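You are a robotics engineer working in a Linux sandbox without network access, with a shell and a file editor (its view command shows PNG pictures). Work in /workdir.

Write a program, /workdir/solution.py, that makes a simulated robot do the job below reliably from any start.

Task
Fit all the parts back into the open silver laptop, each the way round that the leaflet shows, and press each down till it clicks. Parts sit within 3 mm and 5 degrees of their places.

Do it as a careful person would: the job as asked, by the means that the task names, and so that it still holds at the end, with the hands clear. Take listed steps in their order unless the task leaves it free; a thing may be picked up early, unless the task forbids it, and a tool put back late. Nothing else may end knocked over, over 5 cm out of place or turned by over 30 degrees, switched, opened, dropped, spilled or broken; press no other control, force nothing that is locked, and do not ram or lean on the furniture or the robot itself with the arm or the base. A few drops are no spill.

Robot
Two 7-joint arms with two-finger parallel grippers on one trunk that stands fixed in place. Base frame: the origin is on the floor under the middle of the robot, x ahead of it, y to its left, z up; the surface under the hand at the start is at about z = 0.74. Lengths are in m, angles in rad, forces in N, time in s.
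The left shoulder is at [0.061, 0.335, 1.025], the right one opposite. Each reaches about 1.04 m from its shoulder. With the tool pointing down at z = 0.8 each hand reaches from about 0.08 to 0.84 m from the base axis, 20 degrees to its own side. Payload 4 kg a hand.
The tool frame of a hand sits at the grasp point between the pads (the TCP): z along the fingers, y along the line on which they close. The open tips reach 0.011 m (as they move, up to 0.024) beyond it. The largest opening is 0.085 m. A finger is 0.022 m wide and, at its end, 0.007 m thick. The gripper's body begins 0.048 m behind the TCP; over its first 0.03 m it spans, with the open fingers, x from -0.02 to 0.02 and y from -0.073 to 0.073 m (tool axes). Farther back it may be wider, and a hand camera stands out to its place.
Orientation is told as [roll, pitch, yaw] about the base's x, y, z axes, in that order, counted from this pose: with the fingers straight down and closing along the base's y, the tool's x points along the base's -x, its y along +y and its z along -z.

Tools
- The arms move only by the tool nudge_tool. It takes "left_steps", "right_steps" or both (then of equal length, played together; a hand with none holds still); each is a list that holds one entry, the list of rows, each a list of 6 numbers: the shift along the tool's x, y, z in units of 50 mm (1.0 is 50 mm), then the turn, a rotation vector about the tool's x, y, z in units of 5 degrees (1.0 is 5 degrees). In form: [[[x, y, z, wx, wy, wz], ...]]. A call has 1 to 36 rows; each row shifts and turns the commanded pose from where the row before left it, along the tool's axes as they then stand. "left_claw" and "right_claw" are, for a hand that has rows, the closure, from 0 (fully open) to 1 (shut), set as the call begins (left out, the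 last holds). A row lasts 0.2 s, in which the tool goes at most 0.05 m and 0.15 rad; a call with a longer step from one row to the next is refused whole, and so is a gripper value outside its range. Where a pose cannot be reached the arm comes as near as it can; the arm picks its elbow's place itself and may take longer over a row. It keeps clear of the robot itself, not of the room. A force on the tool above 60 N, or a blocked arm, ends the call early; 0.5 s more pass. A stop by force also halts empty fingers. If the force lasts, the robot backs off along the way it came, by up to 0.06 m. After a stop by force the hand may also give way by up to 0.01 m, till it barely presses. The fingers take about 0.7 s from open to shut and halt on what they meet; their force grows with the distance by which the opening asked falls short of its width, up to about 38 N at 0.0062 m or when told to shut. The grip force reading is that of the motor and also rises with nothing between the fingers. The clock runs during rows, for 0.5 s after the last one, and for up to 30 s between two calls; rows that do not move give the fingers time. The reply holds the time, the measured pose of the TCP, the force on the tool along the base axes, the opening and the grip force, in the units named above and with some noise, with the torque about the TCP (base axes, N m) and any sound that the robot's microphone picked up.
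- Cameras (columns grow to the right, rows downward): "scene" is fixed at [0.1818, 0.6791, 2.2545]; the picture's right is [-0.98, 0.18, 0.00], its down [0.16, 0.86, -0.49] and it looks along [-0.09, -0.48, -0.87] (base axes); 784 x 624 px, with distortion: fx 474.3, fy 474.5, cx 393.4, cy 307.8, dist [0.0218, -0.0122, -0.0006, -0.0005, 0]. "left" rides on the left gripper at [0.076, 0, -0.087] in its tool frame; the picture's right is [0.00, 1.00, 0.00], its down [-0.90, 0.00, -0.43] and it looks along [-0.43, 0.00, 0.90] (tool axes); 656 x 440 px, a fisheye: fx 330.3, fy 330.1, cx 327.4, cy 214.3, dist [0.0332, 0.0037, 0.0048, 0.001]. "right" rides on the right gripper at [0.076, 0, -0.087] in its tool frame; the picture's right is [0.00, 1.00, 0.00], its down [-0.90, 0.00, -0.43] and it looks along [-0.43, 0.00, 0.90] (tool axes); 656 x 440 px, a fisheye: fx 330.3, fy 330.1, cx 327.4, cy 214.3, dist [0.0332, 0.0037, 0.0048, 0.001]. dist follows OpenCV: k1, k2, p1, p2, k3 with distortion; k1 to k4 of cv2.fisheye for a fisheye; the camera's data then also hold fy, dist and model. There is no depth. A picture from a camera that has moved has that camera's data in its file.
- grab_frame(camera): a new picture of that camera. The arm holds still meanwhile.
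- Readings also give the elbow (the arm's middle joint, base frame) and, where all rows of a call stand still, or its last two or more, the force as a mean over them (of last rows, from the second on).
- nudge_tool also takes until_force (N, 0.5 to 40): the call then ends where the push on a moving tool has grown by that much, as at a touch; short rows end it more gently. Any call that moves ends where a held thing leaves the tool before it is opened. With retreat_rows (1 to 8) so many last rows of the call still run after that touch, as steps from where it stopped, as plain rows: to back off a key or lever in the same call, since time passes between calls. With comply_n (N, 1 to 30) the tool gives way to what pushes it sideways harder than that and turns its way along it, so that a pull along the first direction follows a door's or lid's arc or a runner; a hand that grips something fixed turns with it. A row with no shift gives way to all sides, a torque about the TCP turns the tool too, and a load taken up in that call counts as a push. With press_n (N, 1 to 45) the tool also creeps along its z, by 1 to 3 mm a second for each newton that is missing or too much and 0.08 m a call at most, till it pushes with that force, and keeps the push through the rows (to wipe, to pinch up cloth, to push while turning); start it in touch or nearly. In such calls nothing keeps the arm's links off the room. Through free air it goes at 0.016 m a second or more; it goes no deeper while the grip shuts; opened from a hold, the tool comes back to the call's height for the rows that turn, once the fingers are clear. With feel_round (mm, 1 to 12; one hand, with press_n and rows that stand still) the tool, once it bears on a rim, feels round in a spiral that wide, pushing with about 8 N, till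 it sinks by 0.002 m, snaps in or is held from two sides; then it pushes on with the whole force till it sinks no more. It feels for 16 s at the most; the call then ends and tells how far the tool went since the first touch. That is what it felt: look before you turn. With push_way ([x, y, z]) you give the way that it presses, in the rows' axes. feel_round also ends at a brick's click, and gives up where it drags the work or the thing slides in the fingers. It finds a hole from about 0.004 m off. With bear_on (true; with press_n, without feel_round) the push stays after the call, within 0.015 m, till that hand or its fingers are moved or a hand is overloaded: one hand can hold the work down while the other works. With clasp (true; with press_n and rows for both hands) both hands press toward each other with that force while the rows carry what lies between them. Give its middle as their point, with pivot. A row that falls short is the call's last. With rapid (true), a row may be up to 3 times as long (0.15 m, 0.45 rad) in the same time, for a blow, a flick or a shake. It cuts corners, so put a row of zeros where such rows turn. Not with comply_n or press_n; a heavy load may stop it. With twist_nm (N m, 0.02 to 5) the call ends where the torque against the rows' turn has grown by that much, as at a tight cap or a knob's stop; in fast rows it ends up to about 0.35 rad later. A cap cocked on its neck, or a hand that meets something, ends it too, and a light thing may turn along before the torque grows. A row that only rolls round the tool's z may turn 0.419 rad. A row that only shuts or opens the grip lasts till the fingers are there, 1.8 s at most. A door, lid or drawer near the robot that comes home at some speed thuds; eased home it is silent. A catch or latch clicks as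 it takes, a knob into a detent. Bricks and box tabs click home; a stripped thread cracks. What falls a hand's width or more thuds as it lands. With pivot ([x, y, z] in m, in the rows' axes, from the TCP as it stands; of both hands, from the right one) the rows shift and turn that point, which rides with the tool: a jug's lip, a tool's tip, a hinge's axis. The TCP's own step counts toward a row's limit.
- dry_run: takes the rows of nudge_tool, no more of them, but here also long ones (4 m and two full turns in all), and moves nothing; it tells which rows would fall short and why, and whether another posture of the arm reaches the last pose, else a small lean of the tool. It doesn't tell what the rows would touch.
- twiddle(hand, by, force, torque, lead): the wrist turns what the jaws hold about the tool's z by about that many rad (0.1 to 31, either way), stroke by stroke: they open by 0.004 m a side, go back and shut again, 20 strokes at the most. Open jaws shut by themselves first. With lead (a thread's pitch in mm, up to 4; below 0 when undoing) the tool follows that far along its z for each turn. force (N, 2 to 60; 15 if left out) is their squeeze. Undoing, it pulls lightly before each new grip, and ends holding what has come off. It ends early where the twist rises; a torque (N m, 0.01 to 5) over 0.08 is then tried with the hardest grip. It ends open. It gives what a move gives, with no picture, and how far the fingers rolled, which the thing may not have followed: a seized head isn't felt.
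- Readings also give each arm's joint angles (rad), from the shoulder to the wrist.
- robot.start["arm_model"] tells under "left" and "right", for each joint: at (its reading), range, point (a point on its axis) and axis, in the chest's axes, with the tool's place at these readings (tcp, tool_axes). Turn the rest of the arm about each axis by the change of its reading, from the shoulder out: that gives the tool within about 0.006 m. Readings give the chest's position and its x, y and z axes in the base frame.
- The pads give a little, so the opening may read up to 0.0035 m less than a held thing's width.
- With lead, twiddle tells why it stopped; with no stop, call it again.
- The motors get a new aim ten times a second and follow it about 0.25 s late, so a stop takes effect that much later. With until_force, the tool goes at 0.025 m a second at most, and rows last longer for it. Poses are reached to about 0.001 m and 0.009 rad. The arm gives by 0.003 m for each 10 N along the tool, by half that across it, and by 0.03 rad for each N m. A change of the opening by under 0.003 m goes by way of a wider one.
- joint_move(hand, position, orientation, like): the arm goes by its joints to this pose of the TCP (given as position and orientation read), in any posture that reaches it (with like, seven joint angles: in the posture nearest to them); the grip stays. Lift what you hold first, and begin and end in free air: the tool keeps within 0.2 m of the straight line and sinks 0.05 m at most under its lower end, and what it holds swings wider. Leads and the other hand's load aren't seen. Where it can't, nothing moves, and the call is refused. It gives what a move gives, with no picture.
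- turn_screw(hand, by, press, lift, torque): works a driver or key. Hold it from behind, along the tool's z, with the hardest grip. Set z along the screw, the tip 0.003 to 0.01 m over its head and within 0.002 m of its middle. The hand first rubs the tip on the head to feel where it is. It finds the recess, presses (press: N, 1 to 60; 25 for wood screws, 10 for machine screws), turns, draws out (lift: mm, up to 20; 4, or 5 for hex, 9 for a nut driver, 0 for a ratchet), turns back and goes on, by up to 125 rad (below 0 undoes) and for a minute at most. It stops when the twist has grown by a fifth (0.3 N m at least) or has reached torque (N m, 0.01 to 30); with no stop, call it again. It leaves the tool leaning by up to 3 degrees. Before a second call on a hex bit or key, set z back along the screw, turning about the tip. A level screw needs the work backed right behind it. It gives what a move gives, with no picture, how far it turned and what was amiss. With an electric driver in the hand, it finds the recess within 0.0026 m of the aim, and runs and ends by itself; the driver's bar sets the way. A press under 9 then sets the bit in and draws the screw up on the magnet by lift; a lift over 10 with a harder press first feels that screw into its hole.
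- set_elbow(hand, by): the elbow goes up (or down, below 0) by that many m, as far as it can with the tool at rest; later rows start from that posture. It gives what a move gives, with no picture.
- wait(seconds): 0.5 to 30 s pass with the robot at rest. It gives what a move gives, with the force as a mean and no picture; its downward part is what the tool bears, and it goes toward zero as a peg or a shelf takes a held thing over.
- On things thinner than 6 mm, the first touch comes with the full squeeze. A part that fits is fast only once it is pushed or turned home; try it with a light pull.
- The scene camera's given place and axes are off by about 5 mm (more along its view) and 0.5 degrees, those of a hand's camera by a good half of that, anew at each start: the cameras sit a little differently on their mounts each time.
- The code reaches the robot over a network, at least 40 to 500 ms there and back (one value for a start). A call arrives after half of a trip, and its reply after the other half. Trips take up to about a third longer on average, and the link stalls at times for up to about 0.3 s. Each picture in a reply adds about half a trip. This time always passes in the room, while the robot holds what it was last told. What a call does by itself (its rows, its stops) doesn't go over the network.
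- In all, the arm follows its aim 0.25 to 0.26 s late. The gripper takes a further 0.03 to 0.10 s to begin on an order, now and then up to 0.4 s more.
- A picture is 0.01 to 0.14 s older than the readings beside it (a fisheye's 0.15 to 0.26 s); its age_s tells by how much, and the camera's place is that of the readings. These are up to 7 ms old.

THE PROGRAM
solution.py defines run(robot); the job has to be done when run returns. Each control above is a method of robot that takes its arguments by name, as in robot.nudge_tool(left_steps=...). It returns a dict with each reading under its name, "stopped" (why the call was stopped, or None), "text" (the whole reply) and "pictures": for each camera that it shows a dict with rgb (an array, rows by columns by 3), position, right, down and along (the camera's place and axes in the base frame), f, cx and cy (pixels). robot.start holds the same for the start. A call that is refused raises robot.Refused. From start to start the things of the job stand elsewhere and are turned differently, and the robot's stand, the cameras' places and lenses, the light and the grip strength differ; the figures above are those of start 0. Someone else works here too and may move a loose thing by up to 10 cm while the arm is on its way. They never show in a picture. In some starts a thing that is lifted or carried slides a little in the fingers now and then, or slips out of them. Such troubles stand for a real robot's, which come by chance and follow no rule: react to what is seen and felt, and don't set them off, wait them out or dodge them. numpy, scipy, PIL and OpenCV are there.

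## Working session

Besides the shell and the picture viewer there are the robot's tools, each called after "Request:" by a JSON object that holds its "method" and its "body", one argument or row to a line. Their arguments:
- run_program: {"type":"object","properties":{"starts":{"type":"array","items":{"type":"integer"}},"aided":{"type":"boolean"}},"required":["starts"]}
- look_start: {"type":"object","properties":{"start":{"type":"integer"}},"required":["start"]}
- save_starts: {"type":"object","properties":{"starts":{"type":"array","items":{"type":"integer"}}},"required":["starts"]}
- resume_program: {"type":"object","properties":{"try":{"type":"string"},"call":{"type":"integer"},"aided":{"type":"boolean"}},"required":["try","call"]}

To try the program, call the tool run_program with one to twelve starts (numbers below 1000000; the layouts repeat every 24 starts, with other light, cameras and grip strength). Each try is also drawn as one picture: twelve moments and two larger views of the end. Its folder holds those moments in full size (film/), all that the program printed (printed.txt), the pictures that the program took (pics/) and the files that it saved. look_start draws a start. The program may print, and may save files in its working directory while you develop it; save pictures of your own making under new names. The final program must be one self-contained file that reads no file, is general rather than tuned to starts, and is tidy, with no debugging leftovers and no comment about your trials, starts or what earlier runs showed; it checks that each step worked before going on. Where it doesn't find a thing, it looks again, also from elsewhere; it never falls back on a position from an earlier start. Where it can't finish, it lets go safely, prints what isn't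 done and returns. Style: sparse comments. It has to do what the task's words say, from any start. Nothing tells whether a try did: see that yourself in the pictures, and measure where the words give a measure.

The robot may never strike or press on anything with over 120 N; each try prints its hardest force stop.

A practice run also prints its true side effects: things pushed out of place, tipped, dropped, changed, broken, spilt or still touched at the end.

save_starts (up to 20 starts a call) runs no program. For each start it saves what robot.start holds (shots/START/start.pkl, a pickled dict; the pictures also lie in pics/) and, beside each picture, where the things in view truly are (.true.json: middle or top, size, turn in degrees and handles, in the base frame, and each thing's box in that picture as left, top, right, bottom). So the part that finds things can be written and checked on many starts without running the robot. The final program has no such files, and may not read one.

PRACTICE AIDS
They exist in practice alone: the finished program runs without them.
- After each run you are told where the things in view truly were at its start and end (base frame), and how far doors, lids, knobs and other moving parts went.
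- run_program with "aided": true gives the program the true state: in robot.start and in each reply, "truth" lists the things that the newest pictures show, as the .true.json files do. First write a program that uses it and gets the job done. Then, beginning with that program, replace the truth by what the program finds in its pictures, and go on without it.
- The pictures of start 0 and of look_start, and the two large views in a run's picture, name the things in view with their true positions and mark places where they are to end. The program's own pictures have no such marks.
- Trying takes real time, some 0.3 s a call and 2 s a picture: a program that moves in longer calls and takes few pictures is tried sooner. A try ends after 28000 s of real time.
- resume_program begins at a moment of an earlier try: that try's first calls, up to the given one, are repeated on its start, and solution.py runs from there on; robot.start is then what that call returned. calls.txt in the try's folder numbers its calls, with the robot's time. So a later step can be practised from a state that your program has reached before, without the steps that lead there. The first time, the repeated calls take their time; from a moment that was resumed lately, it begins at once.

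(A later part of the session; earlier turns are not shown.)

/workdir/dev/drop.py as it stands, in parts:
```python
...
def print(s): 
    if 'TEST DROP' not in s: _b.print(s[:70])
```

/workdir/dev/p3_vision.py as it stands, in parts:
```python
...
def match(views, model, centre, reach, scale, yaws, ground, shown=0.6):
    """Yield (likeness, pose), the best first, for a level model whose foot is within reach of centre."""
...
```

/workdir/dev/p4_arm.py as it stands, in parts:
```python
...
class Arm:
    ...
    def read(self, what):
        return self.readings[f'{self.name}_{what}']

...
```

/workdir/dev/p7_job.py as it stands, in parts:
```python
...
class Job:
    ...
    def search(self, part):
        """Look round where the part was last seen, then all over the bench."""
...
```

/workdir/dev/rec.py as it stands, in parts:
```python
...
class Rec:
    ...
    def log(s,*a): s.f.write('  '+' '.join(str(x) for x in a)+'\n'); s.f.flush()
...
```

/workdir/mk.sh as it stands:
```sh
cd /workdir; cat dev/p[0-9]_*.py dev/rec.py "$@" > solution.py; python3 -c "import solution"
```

```bash
cd /workdir && cat dev/p7_job.py
```

```text
# The job.

SURVEYS = [[(0.62, 0.28), (0.38, 0.3)], [(0.68, 0.44), (0.66, 0.12), (0.36, 0.1)]]
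SQUEEZE = 0.006
AT_LIMIT = -0.005


class Job:
    def __init__(self, robot):
        readings = dict(robot.start)
        self.arms = [Arm(robot, name, readings) for name in ('left', 'right')]
        self.views = [arm.view(robot.start['pictures'][arm.name]) for arm in self.arms]
        self.scene = Scene()
        self.planner = Planner(self.scene, self.arms)
        self.part = self.hold = None

    def balls(self, arm, opening=None):
        balls = hand_balls(round(opening or arm.read('opening'), 3))
        if self.hold is None or self.hold.arm is not arm:
            return balls
        return np.vstack([balls, np.c_[apply(inv(self.hold.frame), self.part.model.corners), np.zeros(8)]])

    def go(self, arm, end, opening=None):
        # The readings slowly correct what is known of the commanded pose.
        arm.aim = blend(arm.aim, arm.hand, 0.3)
        arm.follow(self.planner.route(arm, end, self.balls(arm, opening)) + [end] * 2, opening)
        if np.linalg.norm((arm.hand - end)[:3, 3]) > 0.012 or angle_between(arm.hand, end) > 0.05:
            arm.aim = arm.hand
            raise Mishap('the arm fell short of its aim')

    def park(self, arm):
        aside = arm.under_wrist(0.38, 0.9 * arm.side, 0.98, 3.1 * arm.side)
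        if apart(arm.aim, aside) > 0.02:
            self.go(arm, aside)

    def travel(self, arm, end, opening=None):
        self.park(next(other for other in self.arms if other is not arm))
        self.go(arm, end, opening)

    def look(self, arm):
        """A view with the part in the hand masked out."""
        view = arm.look()
        return view.without([apply(view.hand @ inv(self.hold.frame), self.part.model.corners)] if self.hold else [])

    def survey(self, stations):
        views = []
        for arm in self.arms:
            for x, y in stations:
                hand = pose((x, y * arm.side, 1.04))
                self.go(arm, hand @ pose(yaw=arm.wrist(hand)[1] + 0.4 * arm.side), 0.07)
                views.append(arm.look())
            self.park(arm)
        return views

    def prepare(self):
        scene = self.scene
        for arm, view in zip(self.arms, self.views):
            arm.balance = white_balance(view)
            view.image *= arm.balance
        for stations in SURVEYS:
            self.views += self.survey(stations)
            if scene.find_laptop(self.views) and scene.find_leaflet(self.views):
                break
        else:
            raise Mishap('the laptop and its leaflet were not found')
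        for arm in reversed(self.arms):
            self.calibrate(arm)
        scene.leaflet = fit(self.views, SHEET, scene.leaflet, LYING)[0]
        scene.find_parts(self.views)

    def circle(self, arm):
        """Views of the laptop from three sides."""
        distance, bearing, _ = arm.wrist(self.scene.laptop)
        views = []
        for twist in (0.8, 2.7, 4.6):
            hand = arm.under_wrist(np.clip(distance, 0.45, 0.65), bearing, 0.86, bearing + arm.side * twist)
            self.travel(arm, hand @ pose((0.03, 0, 0)), WIDEST)
            views.append(arm.look())
        return views

    def calibrate(self, arm):
        """Find how the camera sits on its mount."""
        for _ in range(3):
            views = self.circle(arm)
            self.scene.find_laptop(views[-1:]) or self.scene.find_laptop(views)
            place, _ = fit(views, LAPTOP, self.scene.laptop, LYING, arm.mount, BROAD)
            if all(fit([view], LAPTOP, place, [0.01] * 6, spans=[2.5])[1] > GLIMPSED for view in views):
                self.scene.laptop = place
                return
            arm.mount[:] = 0
        raise Mishap('the laptop was not seen clearly')

    def inspect(self):
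        """Look the laptop over; a part that is not seen in its bay counts as not fitted."""
        scene = self.scene
        views = self.circle(min(self.arms, key=lambda arm: arm.wrist(scene.laptop)[0]))
        if not (scene.fit_laptop(views, [scene.laptop]) or scene.find_laptop(views)):
            raise Mishap('the laptop was not seen clearly for the last check')
        scene.fit_laptop(views, [scene.laptop])
        for part in scene.parts:
            seat = scene.seat(part.bay)
            found = best_of(sight(view, part.model, seat, LYING) for view in views)
            if found is not NOTHING and (found.merit < 0.45 or apart(found.place, seat) > 3 * MM):
                part.bay = part.place = None

    def search(self, part):
        """Look round where the part was last seen, then all over the bench."""
        if part.last_seen is not None:
            point = np.r_[part.last_seen[:2, 3], BENCH_Z]
            near, far = sorted(self.arms, key=lambda arm: arm.wrist(part.last_seen)[0] + apart(arm.aim, part.last_seen))
            for arm, height in ((near, 0.24), (far, 0.2)):
                hand = self.planner.vantage(arm, point, height)
                if hand is not None:
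                    self.travel(arm, hand, WIDEST)
                    if self.scene.find_part(part, [arm.look()], point, (0.28, 0.28)):
                        return
        for stations in SURVEYS:
            views = self.survey(stations)
            self.scene.find_laptop(views)
            if self.scene.find_part(part, views):
                return
        raise Mishap('it was not found')

    def approach(self, part):
        """Hover over the part until a close look agrees with the plan; gives the move and the hand's pose."""
        for _ in range(4):
            if part.place is None:
                self.search(part)
            planned, move = part.place, self.planner.next_move(part)
            arm = move.hold.arm
            hand = self.planner.reach(move.hold, part.model, planned)[1]
            with part.trying(move.hold):
                self.travel(arm, hovering(hand, planned), wide(move.hold.grip))
            view, part.place = arm.look(), None
            if not self.scene.find_part(part, [view], planned[:3, 3], (0.02, 0.02), least=SURE):
                part.failures[arm, move.hold.grip] += 0.4
                self.scene.find_part(part, [view], planned[:3, 3], (0.13, 0.13), least=SURE)
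            elif part.offset(planned, part.place) < 0.012 and abs((planned - part.place)[2, 3]) < 0.008:
                if not any(self.scene.lies_at(height, part.place) for height in (0, REST_HEIGHT)):
                    self.triangulate(part, arm, view)
                hand = self.planner.reach(move.hold, part.model, part.place, AT_LIMIT)[1]
                if hand is not None:
                    return move, hand
        part.place = part.last_seen = None
        raise Mishap('it was not seen clearly')

    def triangulate(self, part, arm, view):
        """Find the height and tilt of a part that lies on other things, with a view from each side."""
        views, home = [view], arm.aim
        for side in (0.06, -0.06):
            hand = shifted(home, *side * home[:2, 1])
            if self.planner.margin(arm, hand) > 0:
                self.go(arm, hand)
                views.append(arm.look())
        self.go(arm, home)
        place, support = fit(views, part.model, part.place, ANYHOW)
        if support > GLIMPSED:
            part.seen_at(place)

    def sink(self, arm, hand, leeway):
        """Lower the open fingers to their pose; they may be held up by leeway at most."""
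        near = shifted(hand, z=0.014)
        start = shifted(hand, z=max(arm.aim[2, 3] - hand[2, 3] - 0.015, 0.014))
        path = arm.line(start, 0.005) + between(start, near, 0.005) + between(near, shifted(hand, z=0.001), 0.0025)
        touched = arm.play(path, until_force=5)
        for _ in range(4):
            miss = (hand - arm.hand)[:3, 3]
            if touched or (abs(miss[2]) < 0.7 * MM and np.hypot(*miss[:2]) < 1.6 * MM):
                break
            touched = arm.play([shifted(arm.aim, *0.7 * miss)], until_force=5)
        if arm.hand[2, 3] - hand[2, 3] > max(leeway, 1.5 * MM):
            raise Mishap('the fingers met something on the way down')

    def grasp(self, part, hold, hand):
        arm, grip = hold.arm, hold.grip
        doubt = 0 if sum(part.failures.values()) < 2 else 3
        cant = abs(hand[:3, 1] @ part.place[:3, 2]) * grip.width
        hand = shifted(hand, z=-np.clip(grip.tips - 1.5, 0, cant / 2) * MM)
        self.sink(arm, hand, part.model.top - (grip.tips + 2.5 - doubt) * MM)
        frame = inv(part.place) @ arm.hand
        slide = (frame - hold.frame)[:3, 3]
        arm.play([arm.aim] * 2, grip.width * MM - SQUEEZE)
        self.hold = hold._replace(frame=shifted(hold.frame, *slide - hold.frame[:3, 1] * (slide @ hold.frame[:3, 1])))
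        if abs(arm.read('opening') - grip.width * MM) > (1.5 + doubt) * MM:
            self.release(0.012)
            raise Mishap('the fingers did not close on it as they should')

    def release(self, play=0.005):
        arm = self.hold.arm
        self.part.place = self.part.last_seen = levelled(arm.hand @ inv(self.hold.frame))
        self.hold = None
        arm.play([arm.aim] * 3, arm.read('opening') + play)
        arm.follow(arm.line(shifted(arm.aim, z=0.025), 0.009))

    def rise(self, arm):
        lowest = (apply(arm.aim, self.balls(arm)[:, :3])[:, 2] - self.balls(arm)[:, 3]).min()
        if lowest < CARRY_Z - 0.012:
            arm.follow(arm.line(shifted(arm.aim, z=CARRY_Z - 0.003 - lowest)))

    def rake(self, part, move, hand):
        arm = move.hold.arm
        self.sink(arm, hand, 0.002)
        end = shifted(move.place, z=(arm.aim - hand)[2, 3])
        stopped = arm.play(arm.line(end, 0.005), until_force=12)
        part.place = part.last_seen = shifted(part.place, *0.9 * (arm.hand - hand)[:2, 3])
        self.rise(arm)
        if stopped:
            raise Mishap('it would not slide')

    def carry(self, place):
        hand = self.planner.reach(self.hold, self.part.model, place, AT_LIMIT)[1]
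        if hand is None:
            raise Mishap('its place cannot be reached with this hold')
        self.rise(self.hold.arm)
        self.travel(self.hold.arm, hovering(hand, place))
        return hand

    def set_down(self, place):
        arm, hand = self.hold.arm, self.carry(place)
        near = shifted(hand, z=0.008)
        arm.play(arm.line(near, 0.005) + between(near, shifted(hand, z=-0.004), 0.0015), until_force=3)
        if arm.hand[2, 3] - hand[2, 3] > 0.007:
            self.scene.bare &= ~covers(self.part.model, place, self.scene.cells)
            raise Mishap('something lies where it was to be set down')
        self.release(0.01)

    def check_hold(self, view):
        """See how the part sits in the fingers, for it may have slid."""
        hold, model = self.hold, self.part.model
        axes = pose(np.multiply((hold.grip.x, hold.grip.y, hold.grip.tips), MM), yaw_of(hold.frame))
        order = [1, 0, 2, 4, 3, 5] if hold.grip.turn % 180 else slice(None)
        expected = view.hand @ inv(hold.frame)
        place, support = fit([view], model, expected, GRIPPED[order])
        found = Sighting(support - 0.15 * max(0, apart(place, expected) / MM - 1), place)
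        for sag, pitch in itertools.product((1, 3.5), (0, 0.15, -0.15)) if found.merit < 0.7 else ():
            guess = expected @ axes @ pose((0, 0, -sag * MM), lean=(0, pitch)) @ inv(axes)
            place, support = fit([view], model, guess, SLID[order])
            found = best_of([found, Sighting(support - 0.25, place)])
        if found.merit < 0.45:
            raise Mishap('it sits askew in the fingers')
        change = inv(expected) @ found.place
        if np.ptp(apply(change, model.corners[::2])[:, 2]) < 2 * MM:
            change = levelled(change @ pose((0, 0, model.height))) @ pose((0, 0, -model.height))
        self.hold = hold._replace(frame=inv(change) @ hold.frame)

    def follow_laptop(self, arm):
        point = self.scene.laptop[:3, 3]
        for height in (0.2, 0.3):
            hand = self.planner.vantage(arm, point, height)
            if hand is not None:
                self.travel(arm, hand)
                if self.scene.find_laptop([self.look(arm)]):
                    return
        raise Mishap('the laptop is no longer seen')

    def insert(self, part, move):
        scene, arm = self.scene, move.hold.arm
        way_round = pose(yaw=yaw_of(move.place) - yaw_of(scene.laptop))
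        for _ in range(4):
            planned = scene.seat(move.bay) @ way_round
            self.carry(planned)
            view = arm.look()
            self.check_hold(view)
            view = view.without([apply(view.hand @ inv(self.hold.frame), part.model.corners)])
            if scene.fit_laptop([view], [scene.laptop]):
                seat = scene.seat(move.bay) @ way_round
                hand = self.planner.reach(self.hold, part.model, seat, AT_LIMIT)[1]
                if hand is not None and apart(hand, arm.aim) < 0.02 and angle_between(hand, arm.aim) < 0.1:
                    break
            elif not scene.find_laptop([view]):
                self.follow_laptop(arm)
        else:
            raise Mishap('its bay was not seen clearly')
        clicks = arm.clicks
        self.lower(part, hand)
        self.release()
        part.place = part.last_seen = seat
        if arm.clicks <= clicks and not self.press(part):
            raise Mishap('it did not click')
        part.bay = move.bay

    def lower(self, part, hand):
        """Bring the part down between the corner guides; the joints stick, so this may take a few goes."""
        arm, held = self.hold.arm, inv(self.hold.frame)
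        clicks, near = arm.clicks, shifted(hand, z=0.011)
        path = arm.line(shifted(hand, z=0.022), 0.005) + between(shifted(hand, z=0.022), near, 0.004)
        for attempt in range(8):
            touched = arm.play(path + between(path[-1], shifted(path[-1], z=hand[2, 3] - path[-1][2, 3] - 0.006), 0.0011),
                               until_force=3)
            if not self.holding():
                raise Mishap('it slipped out of the fingers')
            now = arm.hand
            if arm.clicks > clicks or not touched:
                return
            if now[2, 3] - hand[2, 3] < 1.5 * MM:
                if tilt_of(hand @ held) < 0.02:
                    arm.touch(0.005, 7)
                return
            if part.offset(now @ held, hand @ held) < (0.55 + 0.05 * attempt + 3 * part.model.radius) * MM:
                return
            lifted = shifted(arm.aim, z=0.003)
            turn = pose(yaw=0.6 * wrap(yaw_of(hand) - yaw_of(now)) if part.model.radius > 0.05 else 0)
            aimed = shifted(lifted, *0.6 * (hand - now)[:2, 3])
            aimed[:3, :3] = (turn @ aimed)[:3, :3]
            path = [lifted, aimed]

    def holding(self):
        return self.hold.arm.read('opening') > self.hold.grip.width * MM - SQUEEZE + 1.2 * MM

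    def press(self, part):
        """Press the part with the shut finger tips; tells whether it clicked."""
        for spot in part.kind.spots:
            arm, hand = self.planner.press_pose(part, spot)
            clicks = arm.clicks
            if angle_between(hand, arm.aim) > 0.3 or apart(hand, arm.aim) > 0.07:
                self.rise(arm)
                self.travel(arm, hovering(hand, part.place), 0.001)
            self.go(arm, shifted(hand, z=0.016), 0.001)
            near = shifted(hand, z=0.007)
            arm.play(arm.line(near, 0.005) + between(near, shifted(hand, z=-0.009), 0.0013), until_force=7)
            if arm.clicks == clicks:
                arm.touch(0.012, 16)
            arm.follow(arm.line(shifted(arm.aim, z=0.032)))
            if arm.clicks > clicks:
                return True
        return False

    def is_fast(self, part):
        """Try a gripped part that lies in a bay with a light pull."""
        arm = self.hold.arm
        for bay, seat in self.planner.seats(part):
            if part.offset(part.turned_like(part.place, seat), seat) < 2.5 * MM:
                start = arm.hand
                if arm.touch(-0.006, 4.5) and self.holding() and arm.hand[2, 3] - start[2, 3] < 2.5 * MM:
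                    part.bay = bay
                break
        return part.bay is not None

    def advance(self, part):
        move, hand = self.approach(part)
        with part.trying(move.hold):
            if move.action == 'rake':
                self.rake(part, move, hand)
                return
            self.grasp(part, move.hold, hand)
            if self.is_fast(part):
                self.release()
            elif move.action == 'shift':
                self.set_down(move.place)
            else:
                self.insert(part, move)
            self.rise(move.hold.arm)

    def let_go(self):
        """Leave the hands empty and raised, with a held part laid on the mat if that can be done."""
        part = self.part
        if self.hold and self.holding():
            with contextlib.suppress(Mishap):
                for place in self.planner.stopover(part, self.hold, [(0, self.hold)]):
                    self.set_down(place)
        if self.hold and self.holding():
            self.hold.arm.touch(self.hold.arm.aim[2, 3] - BENCH_Z, 3, 0.003)
        with contextlib.suppress(Mishap):
            if self.hold:
                self.release(0.012)
                part.place = None
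        for arm in self.arms:
            with contextlib.suppress(Mishap):
                self.rise(arm)

    def install(self, part):
        self.part = part
        for attempt in range(14):
            if attempt % 4 == 3:
                part.place = None
            try:
                self.advance(part)
            except Mishap as mishap:
                print(f'{part.kind.name}: {mishap}')
                self.let_go()
            if part.bay:
                return
        raise Mishap(f'the {part.kind.name} could not be fitted')

    def secure(self):
        """If a catch has popped open again, press the parts until it clicks."""
        for part in self.scene.parts:
            if sum(arm.clicks for arm in self.arms) < len(self.scene.parts):
                with contextlib.suppress(Mishap):
                    self.press(part)

    def missing(self):
        return [part for part in self.scene.parts if not part.bay]

    def work(self):
        self.prepare()
        for _ in range(2):
            for part in self.missing():
                self.install(part)
            self.secure()
            self.inspect()
            if not self.missing():
                return


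def run(robot):
    job = Job(robot)
    try:
        job.work()
    except (Mishap, robot.Refused) as mishap:
        print(f'Stopping: {mishap}')
    with contextlib.suppress(Mishap, robot.Refused):
        job.let_go()
        for arm in job.arms:
            job.park(arm)
    missing = [part.kind.name for part in job.missing()]
    print(f'Not fitted: {", ".join(missing)}' if missing else 'All parts have clicked home.')
```

```bash
cd /workdir && cat dev/rec.py dev/drop.py dev/lib.py dev/ed.py lg.sh rs.sh dev/st.py; ls dev; ls runs | tail -30
```

```text
import pickle as _pk, time as _tm
class Rec:
    def __init__(s,robot):
        s._r=robot; s.start=robot.start; s.Refused=robot.Refused; s.n=0; s.f=open('log.txt','w'); s.truth=None; s.t=0
    def __getattr__(s,name):
        fn=getattr(s._r,name)
        def call(**kw):
            s.n+=1
            try: r=fn(**kw)
            except s.Refused as e:
                s.f.write(f'#{s.n} {name} REFUSED {e}\n'); raise
            if r.get('truth'): s.truth=r['truth']
            s.t=r.get('time',s.t)
            if name=='grab_frame': s.f.write(f'#{s.n} grab {kw["camera"]} {r.get("heard") or ""}\n')
            elif name=='dry_run': s.f.write(f'#{s.n} dry {r["text"][:200]}\n')
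            else:
                h='left' if 'left_steps' in kw or kw.get('hand')=='left' else 'right'
                rows=kw.get(h+'_steps',[[]])[0]
                o={k.replace(h+'_',''):(round(v,3) if isinstance(v,float) else v) for k,v in kw.items() if 'steps' not in k}
                ex={k:v for k,v in r.items() if not k.startswith(('left_','right_','chest','text','time','truth','pictures','left joints','right joints')) and v}
                s.f.write(f'#{s.n} t={r["time"]} {h[0]} n={len(rows)} d={np.round(np.sum(rows,0)[:3]*50,1).tolist() if rows else ""} {o or ""} p={np.round(np.array(r[h+"_position"])*1e3,1).tolist()} o={r[h+"_orientation"]} F={r.get(h+"_mean force",r[h+"_ft_force"])} w={r[h+"_opening"]} g={r[h+"_grip_force"]} j={np.round(r[h+"_joint angles"],1).tolist()} {ex or ""}\n'.replace('the force on the tool changed by as much as was asked; the commanded pose now lies on the row\'s line, as far along as the tool got','touch'))
            s.f.flush()
            return r
        return call
    def log(s,*a): s.f.write('  '+' '.join(str(x) for x in a)+'\n'); s.f.flush()
def show(T): return '('+' '.join('%g'%(round(v,1)+0) for v in np.r_[T[:3,3]*1e3,np.degrees(lean_of(T)) if tilt_of(T)>.002 else [],np.degrees(yaw_of(T))])+')'
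_view=Arm.view
def _newview(self,picture):
    v=_view(self,picture); _F.clear(); self.robot.f.write(f'#{self.robot.n} creep {show(inv(self.hand)@taken_from(picture))}\n'); n=self.robot.n or (998+(self.name=='right'))*10; v.n=n; v.truth=self.robot.truth
    cv2.imwrite(f'v{n:03d}.jpg',picture['rgb'][...,::-1],[cv2.IMWRITE_JPEG_QUALITY,97,cv2.IMWRITE_JPEG_SAMPLING_FACTOR,cv2.IMWRITE_JPEG_SAMPLING_FACTOR_444])
    with open('views.pkl','ab') as f: _pk.dump(dict(n=n,arm=self.name,hand=v.hand,opening=self.read('opening'),mount=self.mount.copy(),balance=self.balance.copy(),truth=v.truth,pic={k:picture[k] for k in('f','fy','cx','cy','dist')}),f)
    return v
Arm.view=_newview
_R=[None]
def _log(*a): _R[0].log(*a)
def _wrap(owner,name,after):
    fn=owner[name] if isinstance(owner,dict) else getattr(owner,name)
    def w(*a,**k):
        try: r=fn(*a,**k)
        except Mishap as e:
            if not hasattr(e,'told'): e.told=1; _log('!!',name,e)
            raise
        try: s=after(r,*a,**k)
        except Exception as e: s=repr(e)
        if s: _log(name,s)
        return r
    if isinstance(owner,dict): owner[name]=w
    else: setattr(owner,name,w)
_NAMES=dict(zip([k.name for k in LEAFLET_ORDER],['blower fan','copper heat pipe','laptop ram board','yellow clock cell','wifi module','charging board','blue port board','slim disk','laptop speaker','flat battery']))
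def _true(name,near=None):
    L=[t for t in _R[0].truth or [] if t['name']==_NAMES.get(name,name)]
    if near is not None: L=sorted(L,key=lambda t:np.linalg.norm(t['centre']-near[:3,3]))[:1]
    return ' '.join('T(%.0f %.0f %.0f %g t%s)'%(t['centre'][0]*1e3,t['centre'][1]*1e3,t['foot_top_z'][0]*1e3,t['yaw'],t.get('tilt')) for t in L)
_S=[]; _F=[]
_wrap(globals(),'sight',lambda r,*a,**k:_S.append(r))
_wrap(globals(),'fit',lambda r,*a,**k:_F.append(r[1]))
_wrap(globals(),'recognise',lambda r,v,kind,c,reach,*a,**k:f'{kind.name} r={reach[0]} {r.merit:.2f} {r.place is not None and show(r.place)} {_true(kind.name,r.place)}')
_wrap(Scene,'fit_laptop',lambda r,s,v,g,*a:f'{max(_F[-2*len(g):]):.2f} {r and show(s.laptop)}')
_wrap(Job,'calibrate',lambda r,j,a:f'{a.name} {np.round(a.mount*1e3,1).tolist()} {np.round(_F[-3:],2)} {show(j.scene.laptop)}')
_wrap(Job,'prepare',lambda r,j:f'leaflet {show(j.scene.leaflet)}'+str(cv2.imwrite('bare.png',j.scene.bare*np.uint8(255)))*0)
_wrap(Planner,'next_move',lambda m,p,part:f'== {part.kind.name} {m.action} {m.hold.arm.name} cost {m.cost:.1f} w={m.hold.grip.width} frame {show(m.hold.frame)} to {show(m.place)}')
_wrap(Job,'grasp',lambda r,j,*a:f'w={j.hold.arm.read("opening")} {show(j.hold.frame)}')
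_wrap(Job,'check_hold',lambda r,j,v:f'{_F[0]:.2f} {max(_F):.2f} {show(j.hold.frame)} -> {show(v.hand@inv(j.hold.frame))} {_true(j.part.kind.name,v.hand)}')
_wrap(Job,'lower',lambda r,j,part,hand:f'clicks {j.hold.arm.clicks} {show(j.hold.frame@inv(hand)@j.hold.arm.hand@inv(j.hold.frame))}')
_wrap(Job,'triangulate',lambda r,j,p,*a:f'{_F[-1]:.2f} {show(p.place)}')
_wrap(Job,'press',lambda r,*a:str(r))
def _saved(r,j,part):
    _pk.dump(dict(n=_R[0].n,laptop=j.scene.laptop,leaflet=j.scene.leaflet,bare=j.scene.bare,parts=[(p.place,p.last_seen,p.bay) for p in j.scene.parts],arms=[(a.mount,a.balance,a.aim) for a in j.arms]),open(f'state{_R[0].n}.pkl','wb'))
    return f'{part.kind.name} done at call {_R[0].n} t={_R[0].t}'
_wrap(Job,'install',_saved)
_wrap(Job,'inspect',lambda r,j:' '.join('%.2f/%.1f'%(b.merit,apart(b.place,p.last_seen)*1e3 if b.merit else 0) for k,p in enumerate(j.scene.parts) for b in [best_of(_S[-33:][3*k:3*k+3])]))
for _n in('advance','set_down','search','rake','let_go'): _wrap(Job,_n,lambda r,*a:None)
_run=run
def run(robot):
    _R[0]=Rec(robot); _run(_R[0])
import random as _rnd
_carry=Job.carry; _follow=Arm.follow; _D=dict(on=False,n=0)
def _c(self,place):
    if not _D['n']: _rnd.seed(float(self.arms[0].balance[0]))
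    _D['n']+=1
    small=self.part.model.radius<0.04
    _D['on']=sum(self.part.failures.values())<2 and _rnd.random()<(0.75 if small else 0.45); _D['job']=self
    try: return _carry(self,place)
    finally: _D['on']=False
def _f(self,path,opening=None):
    if _D['on'] and len(path)>7 and _D['job'].hold.arm is self:
        _D['on']=False; j=_D['job']
        over=[k for k,h in enumerate(path[:-2]) if covers(LAPTOP,j.scene.laptop,h[:3,3],0.03)] or range(1,len(path)-2)
        k=max(1,_rnd.choice(over if _rnd.random()<.7 else range(1,len(path)-2)))
        _follow(self,path[:k-1]) if k>1 else 0
        self.play(path[k-1:k+1],self.read('opening')+0.002); self.play([self.aim],j.hold.grip.width*MM-SQUEEZE)
        if not j.holding(): raise Mishap('TEST DROP')
        path=path[k+1:]
    return _follow(self,path,opening)
Job.carry=_c; Arm.follow=_f
import builtins as _b
def print(s): 
    if 'TEST DROP' not in s: _b.print(s[:70])
import glob,os,pickle,json
exec(''.join(open(f).read() for f in sorted(glob.glob('/workdir/dev/p[0-9]_*.py'))))
np.set_printoptions(precision=2,suppress=True,linewidth=160)
def save(n,rgb): cv2.imwrite('/workdir/pics/'+n,np.ascontiguousarray(np.clip(rgb,0,255).astype(np.uint8)[...,::-1]))
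def campose(pic):
    T=np.eye(4); T[:3,:3]=Rotation.from_matrix(np.array([pic['right'],pic['down'],pic['along']]).T).as_matrix(); T[:3,3]=pic['position']; return T@inv(LENS)
def oldview(s,mount):
    p,R=s['pose']; A=np.eye(4); A[:3,:3]=R; A[:3,3]=p; H=(A@TOOL+campose(s['pic']))/2
    H[:3,:3]=Rotation.from_matrix(H[:3,:3]).as_matrix()
    return View(s['pic'],H,s['opening'],mount)
def show(T): return np.r_[T[:3,3]*1e3,np.degrees(lean_of(T)),np.degrees(yaw_of(T))]
def overlay(view,model,place,size=320,hidden=(),pad=1.25,lines=True):
    r=max(model.high-model.low)/2*pad; xs=np.linspace(-r,r,size)
    G=np.stack([*np.meshgrid(xs,-xs),np.full((size,size),model.height)],-1)
    im=np.ascontiguousarray((255*(np.clip(sample(view.image,view.project(apply(place,G)),cv2.INTER_CUBIC),0,255)/255)**0.8).astype(np.uint8))
    if not lines: return im
    C=apply(inv(place),view.lens[:3,3])
    P,px,n,w=find_edges(view,model,place,2.5)
    e=np.abs(((view.project(apply(place,P))-px)*n).sum(1))
    Q=C+(P-C)*((model.height-C[2])/(P[:,2]-C[2]))[:,None]
    for q,ee,ww in zip(Q,e,w):
        cv2.circle(im,(int(round((q[0]+r)/2/r*(size-1)*16)),int(round((r-q[1])/2/r*(size-1)*16))),16,(0,255,255) if ww>0 and ee<1.2 else (255,0,0),-1,cv2.LINE_AA,4)
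    return im
def tile(ims,n):
    ims=list(ims)+[ims[0]*0]*(-len(ims)%n); return np.vstack([np.hstack(ims[i:i+n]) for i in range(0,len(ims),n)])
def truth(s):
    th={}
    for c in ['scene','left','right']:
        for t in json.load(open(f'/workdir/shots/{s%24}/pics/000_{c}.true.json'))['things']:
            th[(t['name'],tuple(t['centre']))]=t
    return list(th.values())
def loadrun(d,s='*'):
    d=glob.glob(f'/workdir/runs/{d:03d}_start{s}')[0]
    L=[]
    with open(d+'/views.pkl','rb') as f:
        while True:
            try: L.append(pickle.load(f))
            except EOFError: break
    last={e['arm']:e for e in L}; V={}
    for e in L:
        pic=dict(**e.get('pic',dict(f=330.3,fy=330.1,cx=327.4,cy=214.3,dist=[0.0332,0.0037,0.0048,0.001])),rgb=cv2.imread(f'{d}/v{e["n"]:03d}.jpg')[...,::-1])
        v=View(pic,e['hand'],e['opening'],last[e['arm']]['mount']); v.image*=last[e['arm']]['balance']; v.n=e['n']; v.arm=e['arm']; v.truth=e['truth']; V[e['n']]=v
    return V
NAMES=['blower fan','copper heat pipe','laptop ram board','yellow clock cell','wifi module','charging board','blue port board','slim disk','laptop speaker','flat battery']
def startviews(s):
    st=pickle.load(open(f'/workdir/shots/{s}/start.pkl','rb')); V=[]
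    for c in('left','right'):
        p=st['pictures'][c]; v=View(p,campose(p),st[c+'_opening'],np.zeros(6))
        _,im,ok=top_view([v],(0.55,0,BENCH_Z),(0.3,0.48),0.005); px=im[ok>0]
        g=px[:,1]/(px[:,0]+px[:,2]+1); 
        v.raw=np.median(px[g>np.median(g)],0)
        v.image*=(np.array(MAT)/v.raw).astype(np.float32); V.append(v)
    return V
def tpose(t): return pose((*t['centre'][:2],t['foot_top_z'][0]),np.radians(t['yaw']))
def sub(f,a,b):
    import glob
    f=glob.glob('/workdir/dev/'+f+'*.py')[0]
    s=open(f).read(); assert s.count(a)==1,(f,a,s.count(a)); open(f,'w').write(s.replace(a,b))
def cut(f,a,b,new):
    import glob
    f=glob.glob('/workdir/dev/'+f+'*.py')[0]
    s=open(f).read(); assert s.count(a)==1,(f,a,s.count(a)); i=s.index(a); j=s.index(b,i+1) if b else len(s); open(f,'w').write(s[:i]+new+s[j:])
# lg.sh RUN START [from to]: without range only the notes
f=/workdir/runs/$(printf %03d $1)_start$2/log.txt
if [ -z "$3" ]; then grep -v "^#" $f; else awk -v a=$3 -v b=$4 '/^#/{n=substr($1,2)+0} n>=a&&n<=b' $f; fi | sed -E "s/, 'stopped in row[^']*': .*//; s/\{'until_force': ([0-9.]+)\}/uf\1/; s/\{'stopped': .stopped in row ([0-9]+) \([a-z ]*\)/STOP\1/; s/, /,/g; s/ j=\[[^]]*\]/${J:+&}/; s/t=[0-9.]+ //; s/recognise /see /; s/next_move //; s/; the commanded pose.*//" | cut -c1-${W:-170}
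# rs.sh RUN CALL : build a solution that goes on from a saved state
cd /workdir; python3 - $1 $2 <<'P'
import sys,glob,pickle,json,numpy as np
d=glob.glob('runs/%03d_*'%int(sys.argv[1]))[0]
am=json.loads(json.dumps(pickle.load(open('shots/0/start.pkl','rb'))['arm_model'],default=lambda a:np.asarray(a).tolist()))
open('dev/res_.py','w').write(open('dev/res.py').read()%(open(f'{d}/state{sys.argv[2]}.pkl','rb').read(),am))
P
shift; shift; sh mk.sh dev/res_.py "$@"
import sys,glob,re,numpy as np
for run in sys.argv[1:]:
  for d in sorted(glob.glob('/workdir/runs/%03d_*'%int(run)),key=lambda d:int(d.split('start')[1])):
    L=open(d+'/log.txt').read().split('\n'); part=''; M={k:[] for k in('survey','close','hand','lap','cal','insp')}; F=[]; high=[]; n=0
    for l in L:
        if m:=re.match(r'#(\d+)',l): n=m[1]
        if m:=re.search(r'== (\w+)',l): part=m[1][:4]
        if m:=re.search(r'recognise (\w+).* r=(0.42|0.02) (\S+)',l): M['survey' if m[2]=='0.42' else 'close'].append((float(m[3]),m[1][:4]+n))
        if m:=re.search(r'check_hold (\S+)',l): M['hand'].append((float(m[1]),part+n))
        if m:=re.search(r'fit_laptop (\S+)',l): M['lap'].append((float(m[1]),part+n))
        if m:=re.search(r'calibrate .*\] \[(.*)\]',l): M['cal']+= [(float(x),'') for x in m[1].split()]
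        if 'inspect' in l and '!!' not in l: M['insp']+=[(float(x),'') for x in re.findall(r'(\S+)/',l)]
        if m:=re.search(r' F=(\[.*?\])',l): F.append((round(float(np.linalg.norm(eval(m[1])))),part+n))
        if m:=re.search(r'lower clicks \d+ \((.*)\)',l):
            v=[float(x) for x in m[1].split()]
            if np.hypot(*v[:2])>1.1: high.append(f'{part}{n}:{np.hypot(*v[:2]):.1f}/{v[2]}')
        if "'until_force': 16" in l: high.append('hard '+part+n)
    print(d.split('start')[1],' '.join(f'{k} '+','.join(f'{a}{b}' for i,(a,b) in enumerate(sorted(v)[:3]) if i==0 or a<.75) for k,v in M.items()),'F',max(F),*high)
avg.py
ba.py
base0.py
cal20.pkl
cal7.pkl
cam.py
dbg1.py
dbg2.py
drop.py
e1.py
e2.py
e3.py
e4.py
e5.py
ed.py
flip.py
hand.py
lap_sweep.npz
lapcams.pkl
lib.py
mounts.pkl
ov.py
p0_head.py
p1_shapes.py
p2_models.py
p3_vision.py
p4_arm.py
p5_scene.py
p6_plan.py
p7_job.py
plansim.py
pv.py
rec.py
refine.py
res.py
res_.py
st.py
t1.py
t10.py
t11.py
t2.py
t3.py
t4.py
t5.py
t6.py
t7.py
t8.py
t9.py
x1.py
015_start52
015_start55
015_start56
015_start57
016_start50
016_start52
016_start58
016_start59
016_start61
016_start62
016_start64
016_start66
017_start1200
017_start1203
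017_start1205
017_start1206
017_start1212
017_start1215
017_start1217
017_start1219
017_start1220
017_start1221
017_start1222
017_start1223
018_start2401
018_start2407
018_start2409
018_start2414
018_start2418
018_start2421
```

```bash
cd /workdir && sh mk.sh && for s in 2401 2407 2409 2414 2418 2421; do echo "--- $s"; cat runs/018_start$s/printed.txt | cut -c1-90 | uniq -c | head -24; done; grep -c "'pop'" runs/018*/log.txt; cat dev/flip.py | head -30; cat dev/res.py; cat dev/pv.py dev/ov.py dev/t9.py
```

```text
--- 2401
      2 ram board: the fingers did not close on it as they should
      1 ram board: stopped in row 32 (right hand): the held thing left the too
      1 speaker: the fingers did not close on it as they should
      1 All parts have clicked home.
--- 2407
      2 ram board: the fingers did not close on it as they should
      1 ram board: it sits askew in the fingers
      1 ram board: the fingers did not close on it as they should
      1 port board: the fingers did not close on it as they should
      1 Traceback (most recent call last):
      1   File "<frozen runpy>", line 203, in _run_module_as_main
      1   File "<frozen runpy>", line 88, in _run_code
      1   File "solution.py", line 1545, in run
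      1     _R[0]=Rec(robot); _run(_R[0])
      1                       ~~~~^^^^^^^
      1   File "solution.py", line 1462, in run
      1     job.work()
      1     ~~~~~~~~^^
      1   File "solution.py", line 1452, in work
      1     self.install(part)
      1     ~~~~~~~~~~~~^^^^^^
      1   File "solution.py", line 1509, in w
      1     try: r=fn(*a,**k)
      1            ~~^^^^^^^^
      1   File "solution.py", line 1430, in install
      1     self.advance(part)
      1     ~~~~~~~~~~~~^^^^^^
--- 2409
      9 ram board: the fingers met something on the way down
      1 clock cell: it was not seen clearly
      1 clock cell: the fingers did not close on it as they should
      1 clock cell: it was not seen clearly
      1 clock cell: the fingers met something on the way down
      3 clock cell: it was not seen clearly
      1 clock cell: stopped in row 18 (right hand): the force on the tool pass
      1 clock cell: stopped in row 4 (right hand): the arm was blocked; the co
      1 clock cell: stopped in row 5 (right hand): the arm was blocked (hand o
      1 clock cell: stopped in row 5 (right hand): the arm was blocked; the co
      1 clock cell: stopped in row 4 (right hand): the arm was blocked (hand o
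      1 Stopping: the clock cell could not be fitted
      1 Not fitted: clock cell, wifi module, charging board, port board, disk,
--- 2414
      1 heat pipe: it did not click
     12 wifi module: it was not found
      1 Stopping: the wifi module could not be fitted
      1 Not fitted: wifi module, charging board, port board, disk, speaker, sp
--- 2418
      3 wifi module: the fingers did not close on it as they should
     13 speaker: it was not found
      1 Stopping: the speaker could not be fitted
      1 Not fitted: speaker, speaker, battery
--- 2421
      1 fan: the fingers met something on the way down
      1 ram board: the fingers did not close on it as they should
      1 ram board: it did not click
      1 ram board: the fingers did not close on it as they should
     13 wifi module: it was not found
      1 Stopping: the wifi module could not be fitted
      1 Not fitted: wifi module, charging board, port board, disk, speaker, sp
runs/018_start2401/log.txt:0
runs/018_start2407/log.txt:0
runs/018_start2409/log.txt:0
runs/018_start2414/log.txt:0
runs/018_start2418/log.txt:0
runs/018_start2421/log.txt:0
exec(open('/workdir/dev/lib.py').read())
import sys,re
R={}
for run in map(int,sys.argv[1:]):
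  for d in glob.glob('/workdir/runs/%03d_*'%run):
    s=int(d.split('start')[1]); V=loadrun(run,s); kind=None
    for l in open(d+'/log.txt'):
        if m:=re.match(r'#(\d+) grab',l): n=int(m[1])
        if m:=re.search(r'(?:==|recognise) (.*?) (?:insert|shift|rake|r=)',l): kind=[k for k in LEAFLET_ORDER if k.name==m[1]][0]
        if kind and kind.symmetry==1 and ('r=0.02' in l or 'check_hold' in l or 'r=0.42' in l) and '!!' not in l and 'False' not in l:
            x=[float(q) for q in re.findall(r' \((.*?)\)',l)[-1].split()]; T=pose(np.array(x[:3])*MM,np.radians(x[-1]),np.radians(x[3:5]) if len(x)>4 else (0,0))
            v=V[n] if 'r=0.42' not in l else clearest([v for k,v in V.items() if v.hand[2,3]>.9 and (k<30 or k>9000)],kind.model,T)
            a=sight(v,kind.model,T,LYING).merit; b=max(sight(v,kind.model,T@pose(yaw=k*np.pi/2),LYING).merit for k in(1,2,3))
            R.setdefault((kind.name,'hand' if 'check' in l else 'close' if 'r=0.02' in l else 'survey'),[]).append((round(a-b,2),f'{run}:{s}:{n}'))
for k,v in sorted(R.items()): print(*k,*[f'{a}({b})' if a<.12 else a for a,b in sorted(v)[:5]])
_ST=%r
def _prep(self):
    st=_pk.load(open(_ST,'rb')) if isinstance(_ST,str) else _pk.loads(_ST); sc=self.scene
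    sc.laptop,sc.leaflet,sc.bare=st['laptop'],st['leaflet'],st['bare']; sc.cells=top_view([],sc.CENTRE,sc.REACH,sc.CELL_SIZE)[0]
    for p,q in zip(sc.parts,st['parts']): p.place,p.last_seen,p.bay=q
    for a,(m,b,aim) in zip(self.arms,st['arms']): a.mount[:]=m; a.balance=b; a.aim=aim
Job.prepare=_prep
_init=Job.__init__
def _ji(self,robot):
    v=Arm.view; Arm.view=lambda s,p:None; robot.start['pictures']=dict(left=0,right=0); robot.start.setdefault('arm_model',_AM); _init(self,robot); Arm.view=v
Job.__init__=_ji
_AM=%r
_inst=Job.install
Job.install=lambda self,part:None if part.bay else _inst(self,part)
import cv2,numpy as np,sys
# pv.py RUN START mode n...   mode f full, c centre crop
d=f'/workdir/runs/{int(sys.argv[1]):03d}_start{sys.argv[2]}'; a=[]
for n in sys.argv[4:]:
    im=cv2.imread(f'{d}/v{int(n):03d}.jpg')
    if sys.argv[3]=='c': im=cv2.resize(im[150:370,218:438],None,fx=1.5,fy=1.5,interpolation=cv2.INTER_CUBIC)
    cv2.putText(im,n,(5,15),0,.5,(0,0,255)); a.append(im)
k=min(len(a),2 if sys.argv[3]=='f' else 4); a+=[a[0]*0]*(-len(a)%k)
cv2.imwrite('/workdir/pics/a.png',np.vstack([np.hstack(a[i:i+k]) for i in range(0,len(a),k)]))
exec(open('/workdir/dev/lib.py').read())
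import sys,re
# ov.py run:start:call ... overlays of the fit logged after that call
ims=[]; C={}
for a in sys.argv[1:]:
    run,s,n=map(int,a.split(':'))
    if (run,s) not in C: C.clear(); C[run,s]=loadrun(run,s)
    v=C[run,s][n]; txt=open(f'/workdir/runs/{run:03d}_start{s}/log.txt').read(); i=txt.index(f'#{n} grab')
    name=re.findall(r'== (.*?) (?:insert|shift|rake)',txt[:i])[-1]; kind=[k for k in LEAFLET_ORDER if k.name==name][0]
    l=[l for l in txt[i:].split('\n') if l.startswith('  ')][0]; print(a,l[:150])
    x=[float(q) for q in re.findall(r' \((.*?)\)',l)[-1].split()]; T=pose(np.array(x[:3])*MM,np.radians(x[-1]),np.radians(x[3:5]) if len(x)>4 else (0,0))
    ims.append(overlay(v,kind.model,T,260))
save('a.png',tile(ims,min(5,len(ims))))
exec(open('/workdir/dev/lib.py').read())
import sys
ims=[]
for d in [d for r in sys.argv[1:] for d in sorted(glob.glob('/workdir/runs/%03d_*'%int(r)))]:
    run,s=int(os.path.basename(d)[:3]),int(d.split('start')[1]); V=loadrun(run,s); st=pickle.load(open(sorted(glob.glob(d+'/state*.pkl'))[0],'rb'))
    sv=[v for k,v in V.items() if v.hand[2,3]>.9 and (k<30 or k>9000)]; sc=Scene(); sc.laptop=st['laptop']; sc.leaflet=st['leaflet']
    m=lambda L:[v.without([apply(sc.leaflet,LEAFLET)]) for v in L]
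    sc.map_mat(m(sv),.19)
    for k,v in V.items():
        if 25<k<9000: sc.map_mat(m([v]),.08)
    im=top_view(sv,sc.CENTRE,sc.MAPPED,sc.CELL_SIZE)[1]; im[sc.foreign]=im[sc.foreign]*.5+(100,0,0); im[sc.bare]=im[sc.bare]*.5+(0,0,120)
    ims.append(cv2.resize(im[::-1],None,fx=.75,fy=.75,interpolation=cv2.INTER_AREA))
save('a.png',tile(ims,8))
```

View /workdir/start0/pics/000_scene.png

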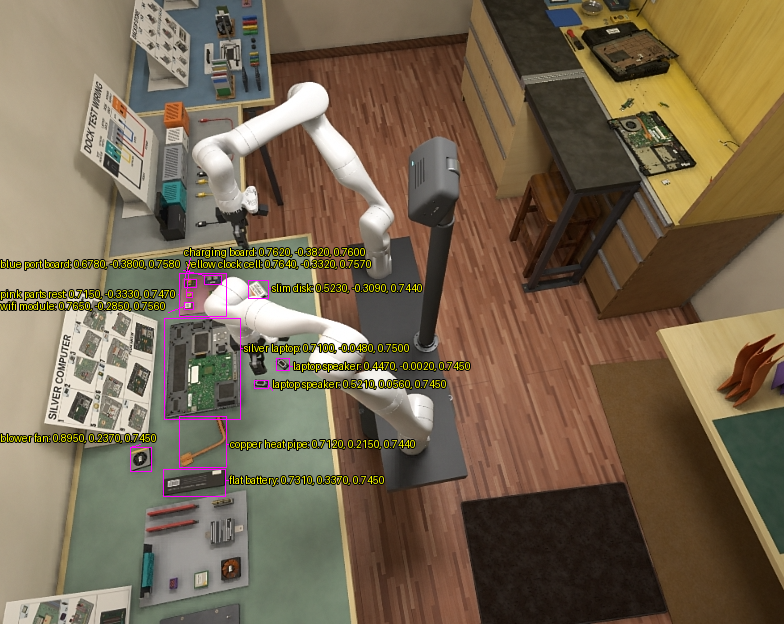

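```bash
cd /workdir && python3 - <<'P'
import glob,re
for d in sorted(glob.glob('runs/01[3-8]_*')):
    L=open(d+'/log.txt').read().split('\n'); part=None
    for i,l in enumerate(L):
        if m:=re.search(r'== (\w+).* (insert|shift|rake) (\w+) cost \S+ w=(\S+) frame \((.*?)\)',l): part=m
        if m:=re.search(r'recognise .* r=0.02 (\S+) \((.*?)\)',l): seen=m[2].split()
        if m:=re.search(r'triangulate \S+ \((.*?)\)',l): seen=m[1].split()
        if (l.startswith('  grasp') or '!! grasp' in l) and part[1] in('ram','wifi','clock','port','charging') and abs(float(seen[2])-754)>0.05:
            C=[x for x in L[i-6:i] if re.match(r'#\d+ t=',x)]
            k=[j for j,x in enumerate(C) if 'claw' in x and 'n=2 ' in x][-1]
            f=lambda x:(re.search(r'p=\[.*?, .*?, (.*?)\]',x)[1],re.search(r'F=\[.*?, .*?, (.*?)\]',x)[1],re.search(r' w=(\S+)',x)[1])
            print(d[5:].replace('_start',':'),C[k].split()[0],part[1],'w',part[4],'pitch',part[5].split()[-2] if len(part[5].split())>4 else 0,'z',seen[2],'tilt',seen[3:5] if len(seen)>4 else '',*f(C[k-1]),'->',*f(C[k]),'FAIL' if '!!' in l else 'ok')
P
```

```text
013:0 #100 charging w 13.2 pitch 0 z 752.3 tilt ['0.2', '-1.4'] 783.0 0.2 0.0246 -> 783.3 -0.12 0.0128 ok
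013:21 #67 clock w 20.4 pitch 0 z 755.3 tilt ['0.3', '-0.3'] 781.0 -0.2 0.0329 -> 780.9 0.07 0.021 ok
013:21 #82 wifi w 27 pitch 0 z 749.6 tilt ['-2.4', '-2.7'] 776.0 0.0 0.0389 -> 775.9 0.11 0.0268 ok
013:22 #92 charging w 13.2 pitch 12 z 752.3 tilt ['0.5', '0.9'] 783.1 0.7 0.0247 -> 783.5 0.25 0.0134 ok
013:6 #98 charging w 13.2 pitch 0 z 753 tilt ['0.6', '-0.3'] 783.0 0.2 0.0247 -> 783.8 1.29 0.0128 ok
014:15 #108 wifi w 23.4 pitch 0 z 757 tilt ['0.6', '8.6'] 781.5 0.5 0.0359 -> 781.6 1.24 0.0231 ok
014:15 #122 charging w 16.5 pitch 0 z 753.1 tilt ['1', '0.9'] 783.6 0.2 0.0289 -> 783.7 0.19 0.0165 ok
014:17 #74 ram w 30 pitch 0 z 753.4 tilt ['0.2', '-0.2'] 775.1 -1.0 0.0419 -> 775.0 -0.03 0.0302 ok
014:17 #107 clock w 20.4 pitch 0 z 755.6 tilt ['-0.6', '8.7'] 780.6 -0.4 0.0328 -> 780.8 0.25 0.0208 ok
014:20 #92 charging w 16.5 pitch 0 z 753.2 tilt ['1.4', '0.6'] 783.8 -0.5 0.0288 -> 784.2 0.11 0.0168 ok
014:23 #119 charging w 16.5 pitch 0 z 740 tilt  769.4 0.5 0.0284 -> 769.5 0.34 0.0166 ok
014:5 #100 charging w 16.5 pitch 0 z 753.1 tilt ['1', '1.2'] 782.4 0.0 0.0285 -> 782.5 0.23 0.0168 ok
015:51 #75 ram w 30 pitch 0 z 758.5 tilt  781.6 6.2 0.0423 -> 781.8 7.24 0.0269 FAIL
015:51 #89 ram w 30 pitch 0 z 758.8 tilt  780.2 1.3 0.042 -> 780.9 2.09 0.03 ok
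015:51 #129 charging w 16.5 pitch 0 z 753.7 tilt ['1.2', '0.5'] 783.9 0.6 0.0286 -> 784.3 0.09 0.0162 ok
015:52 #116 charging w 16.5 pitch 0 z 740 tilt  769.0 0.3 0.0282 -> 768.8 -0.19 0.0168 ok
015:55 #96 charging w 16.5 pitch 0 z 752.3 tilt ['-0.6', '1.1'] 783.2 0.1 0.0285 -> 783.3 0.11 0.0169 ok
015:56 #180 port w 36 pitch 0 z 749.8 tilt ['0', '15.8'] 772.9 -1.0 0.0479 -> 773.2 0.02 0.0359 ok
016:59 #116 charging w 16.5 pitch 0 z 753.3 tilt ['1.1', '1.5'] 783.3 -0.6 0.0289 -> 783.4 0.02 0.0168 ok
016:61 #89 wifi w 27 pitch 0 z 753.4 tilt ['-1.2', '0.5'] 774.8 -0.3 0.0392 -> 775.2 -0.24 0.0269 ok
016:61 #104 charging w 16.5 pitch 0 z 753.1 tilt ['0', '1.4'] 783.5 0.4 0.0287 -> 783.7 0.13 0.0165 ok
016:62 #141 port w 36 pitch 0 z 740 tilt  766.5 0.6 0.0485 -> 766.6 0.06 0.0358 ok
016:62 #150 port w 36 pitch 0 z 740 tilt  766.3 -0.9 0.0475 -> 766.4 0.19 0.0359 ok
016:64 #77 clock w 20.4 pitch 0 z 753.7 tilt ['0.6', '0.7'] 779.2 0.4 0.033 -> 779.2 -0.07 0.0205 ok
016:66 #98 wifi w 27 pitch 0 z 750.8 tilt ['-0.3', '-1.3'] 775.2 0.1 0.0391 -> 775.1 0.15 0.027 ok
017:1205 #100 charging w 16.5 pitch 0 z 753.5 tilt ['0.8', '1.2'] 783.6 -0.3 0.0286 -> 783.5 -0.01 0.0168 ok
017:1205 #125 port w 36 pitch 0 z 750 tilt ['-7.8', '-0.9'] 775.8 0.1 0.0482 -> 776.3 0.23 0.0358 ok
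017:1206 #97 charging w 16.5 pitch 0 z 752.7 tilt ['0.9', '0.7'] 783.3 -0.6 0.0289 -> 782.6 0.11 0.0169 ok
017:1212 #69 clock w 20.4 pitch 0 z 754.6 tilt ['0.3', '0.3'] 779.7 -0.8 0.0326 -> 779.3 -0.02 0.0209 ok
017:1212 #113 charging w 16.5 pitch 0 z 754.9 tilt  784.8 0.3 0.0284 -> 785.2 -0.1 0.0167 ok
017:1212 #125 port w 36 pitch 0 z 753.8 tilt ['-0.2', '-0.3'] 779.8 -1.2 0.0479 -> 779.8 -0.06 0.0362 ok
017:1215 #96 charging w 16.5 pitch 0 z 753.7 tilt ['1', '0.8'] 783.0 0.0 0.0287 -> 783.4 -0.01 0.0162 ok
017:1217 #99 charging w 16.5 pitch 0 z 753.1 tilt ['0.1', '1.4'] 784.0 0.1 0.0289 -> 783.7 -0.25 0.0163 ok
017:1223 #105 charging w 16.5 pitch 0 z 740 tilt  769.4 0.8 0.0286 -> 769.5 0.04 0.0162 ok
018:2401 #109 ram w 30 pitch 0 z 742.4 tilt ['11.6', '-0.7'] 766.5 14.1 0.0432 -> 766.9 15.88 0.025 FAIL
018:2401 #123 ram w 30 pitch 0 z 742.3 tilt ['10.9', '0.2'] 766.6 0.9 0.0425 -> 767.6 2.13 0.0245 FAIL
018:2401 #134 ram w 30 pitch 0 z 740.5 tilt ['1', '0.1'] 762.4 -0.1 0.0425 -> 763.6 1.83 0.0299 ok
018:2401 #152 ram w 30 pitch 0 z 754.1 tilt ['-0.1', '-7.8'] 775.8 0.1 0.0419 -> 775.9 -0.1 0.03 ok
018:2401 #204 clock w 20.4 pitch 0 z 751.1 tilt  776.6 -0.4 0.0329 -> 777.2 0.02 0.0206 ok
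018:2401 #244 wifi w 21.2 pitch 0 z 757 tilt ['-19.4', '6.9'] 779.7 0.1 0.0335 -> 780.7 1.94 0.0211 ok
018:2401 #265 wifi w 21.2 pitch 0 z 756.4 tilt ['-16.3', '3.2'] 779.6 -0.7 0.0329 -> 780.2 0.8 0.0213 ok
018:2401 #299 charging w 16.5 pitch 0 z 752.6 tilt ['-3.5', '0.2'] 782.1 0.5 0.0288 -> 782.0 0.06 0.0168 ok
018:2407 #87 ram w 30 pitch 0 z 755.8 tilt  777.9 5.4 0.0417 -> 781.4 10.58 0.0244 FAIL
018:2407 #102 ram w 30 pitch 0 z 755.1 tilt  777.2 -0.7 0.0427 -> 780.7 4.2 0.0225 FAIL
018:2407 #116 ram w 30 pitch 0 z 755.6 tilt ['12.5', '4.3'] 776.6 -0.3 0.042 -> 777.7 -0.65 0.0316 ok
018:2407 #132 ram w 30 pitch 0 z 755.4 tilt ['3', '0'] 777.6 -0.5 0.0418 -> 780.6 1.94 0.0239 FAIL
018:2407 #144 ram w 30 pitch 0 z 754.5 tilt  775.8 -0.4 0.0421 -> 777.5 1.27 0.0301 ok
018:2407 #170 clock w 20.4 pitch 0 z 740 tilt  765.8 0.3 0.0325 -> 765.8 0.05 0.0208 ok
018:2407 #237 port w 36 pitch 0 z 750.3 tilt ['17.2', '1.9'] 776.2 -0.5 0.0484 -> 779.9 3.58 0.0304 FAILTraceback (most recent call last):
  File "<stdin>", line 10, in <module>
IndexError: list index out of range
```

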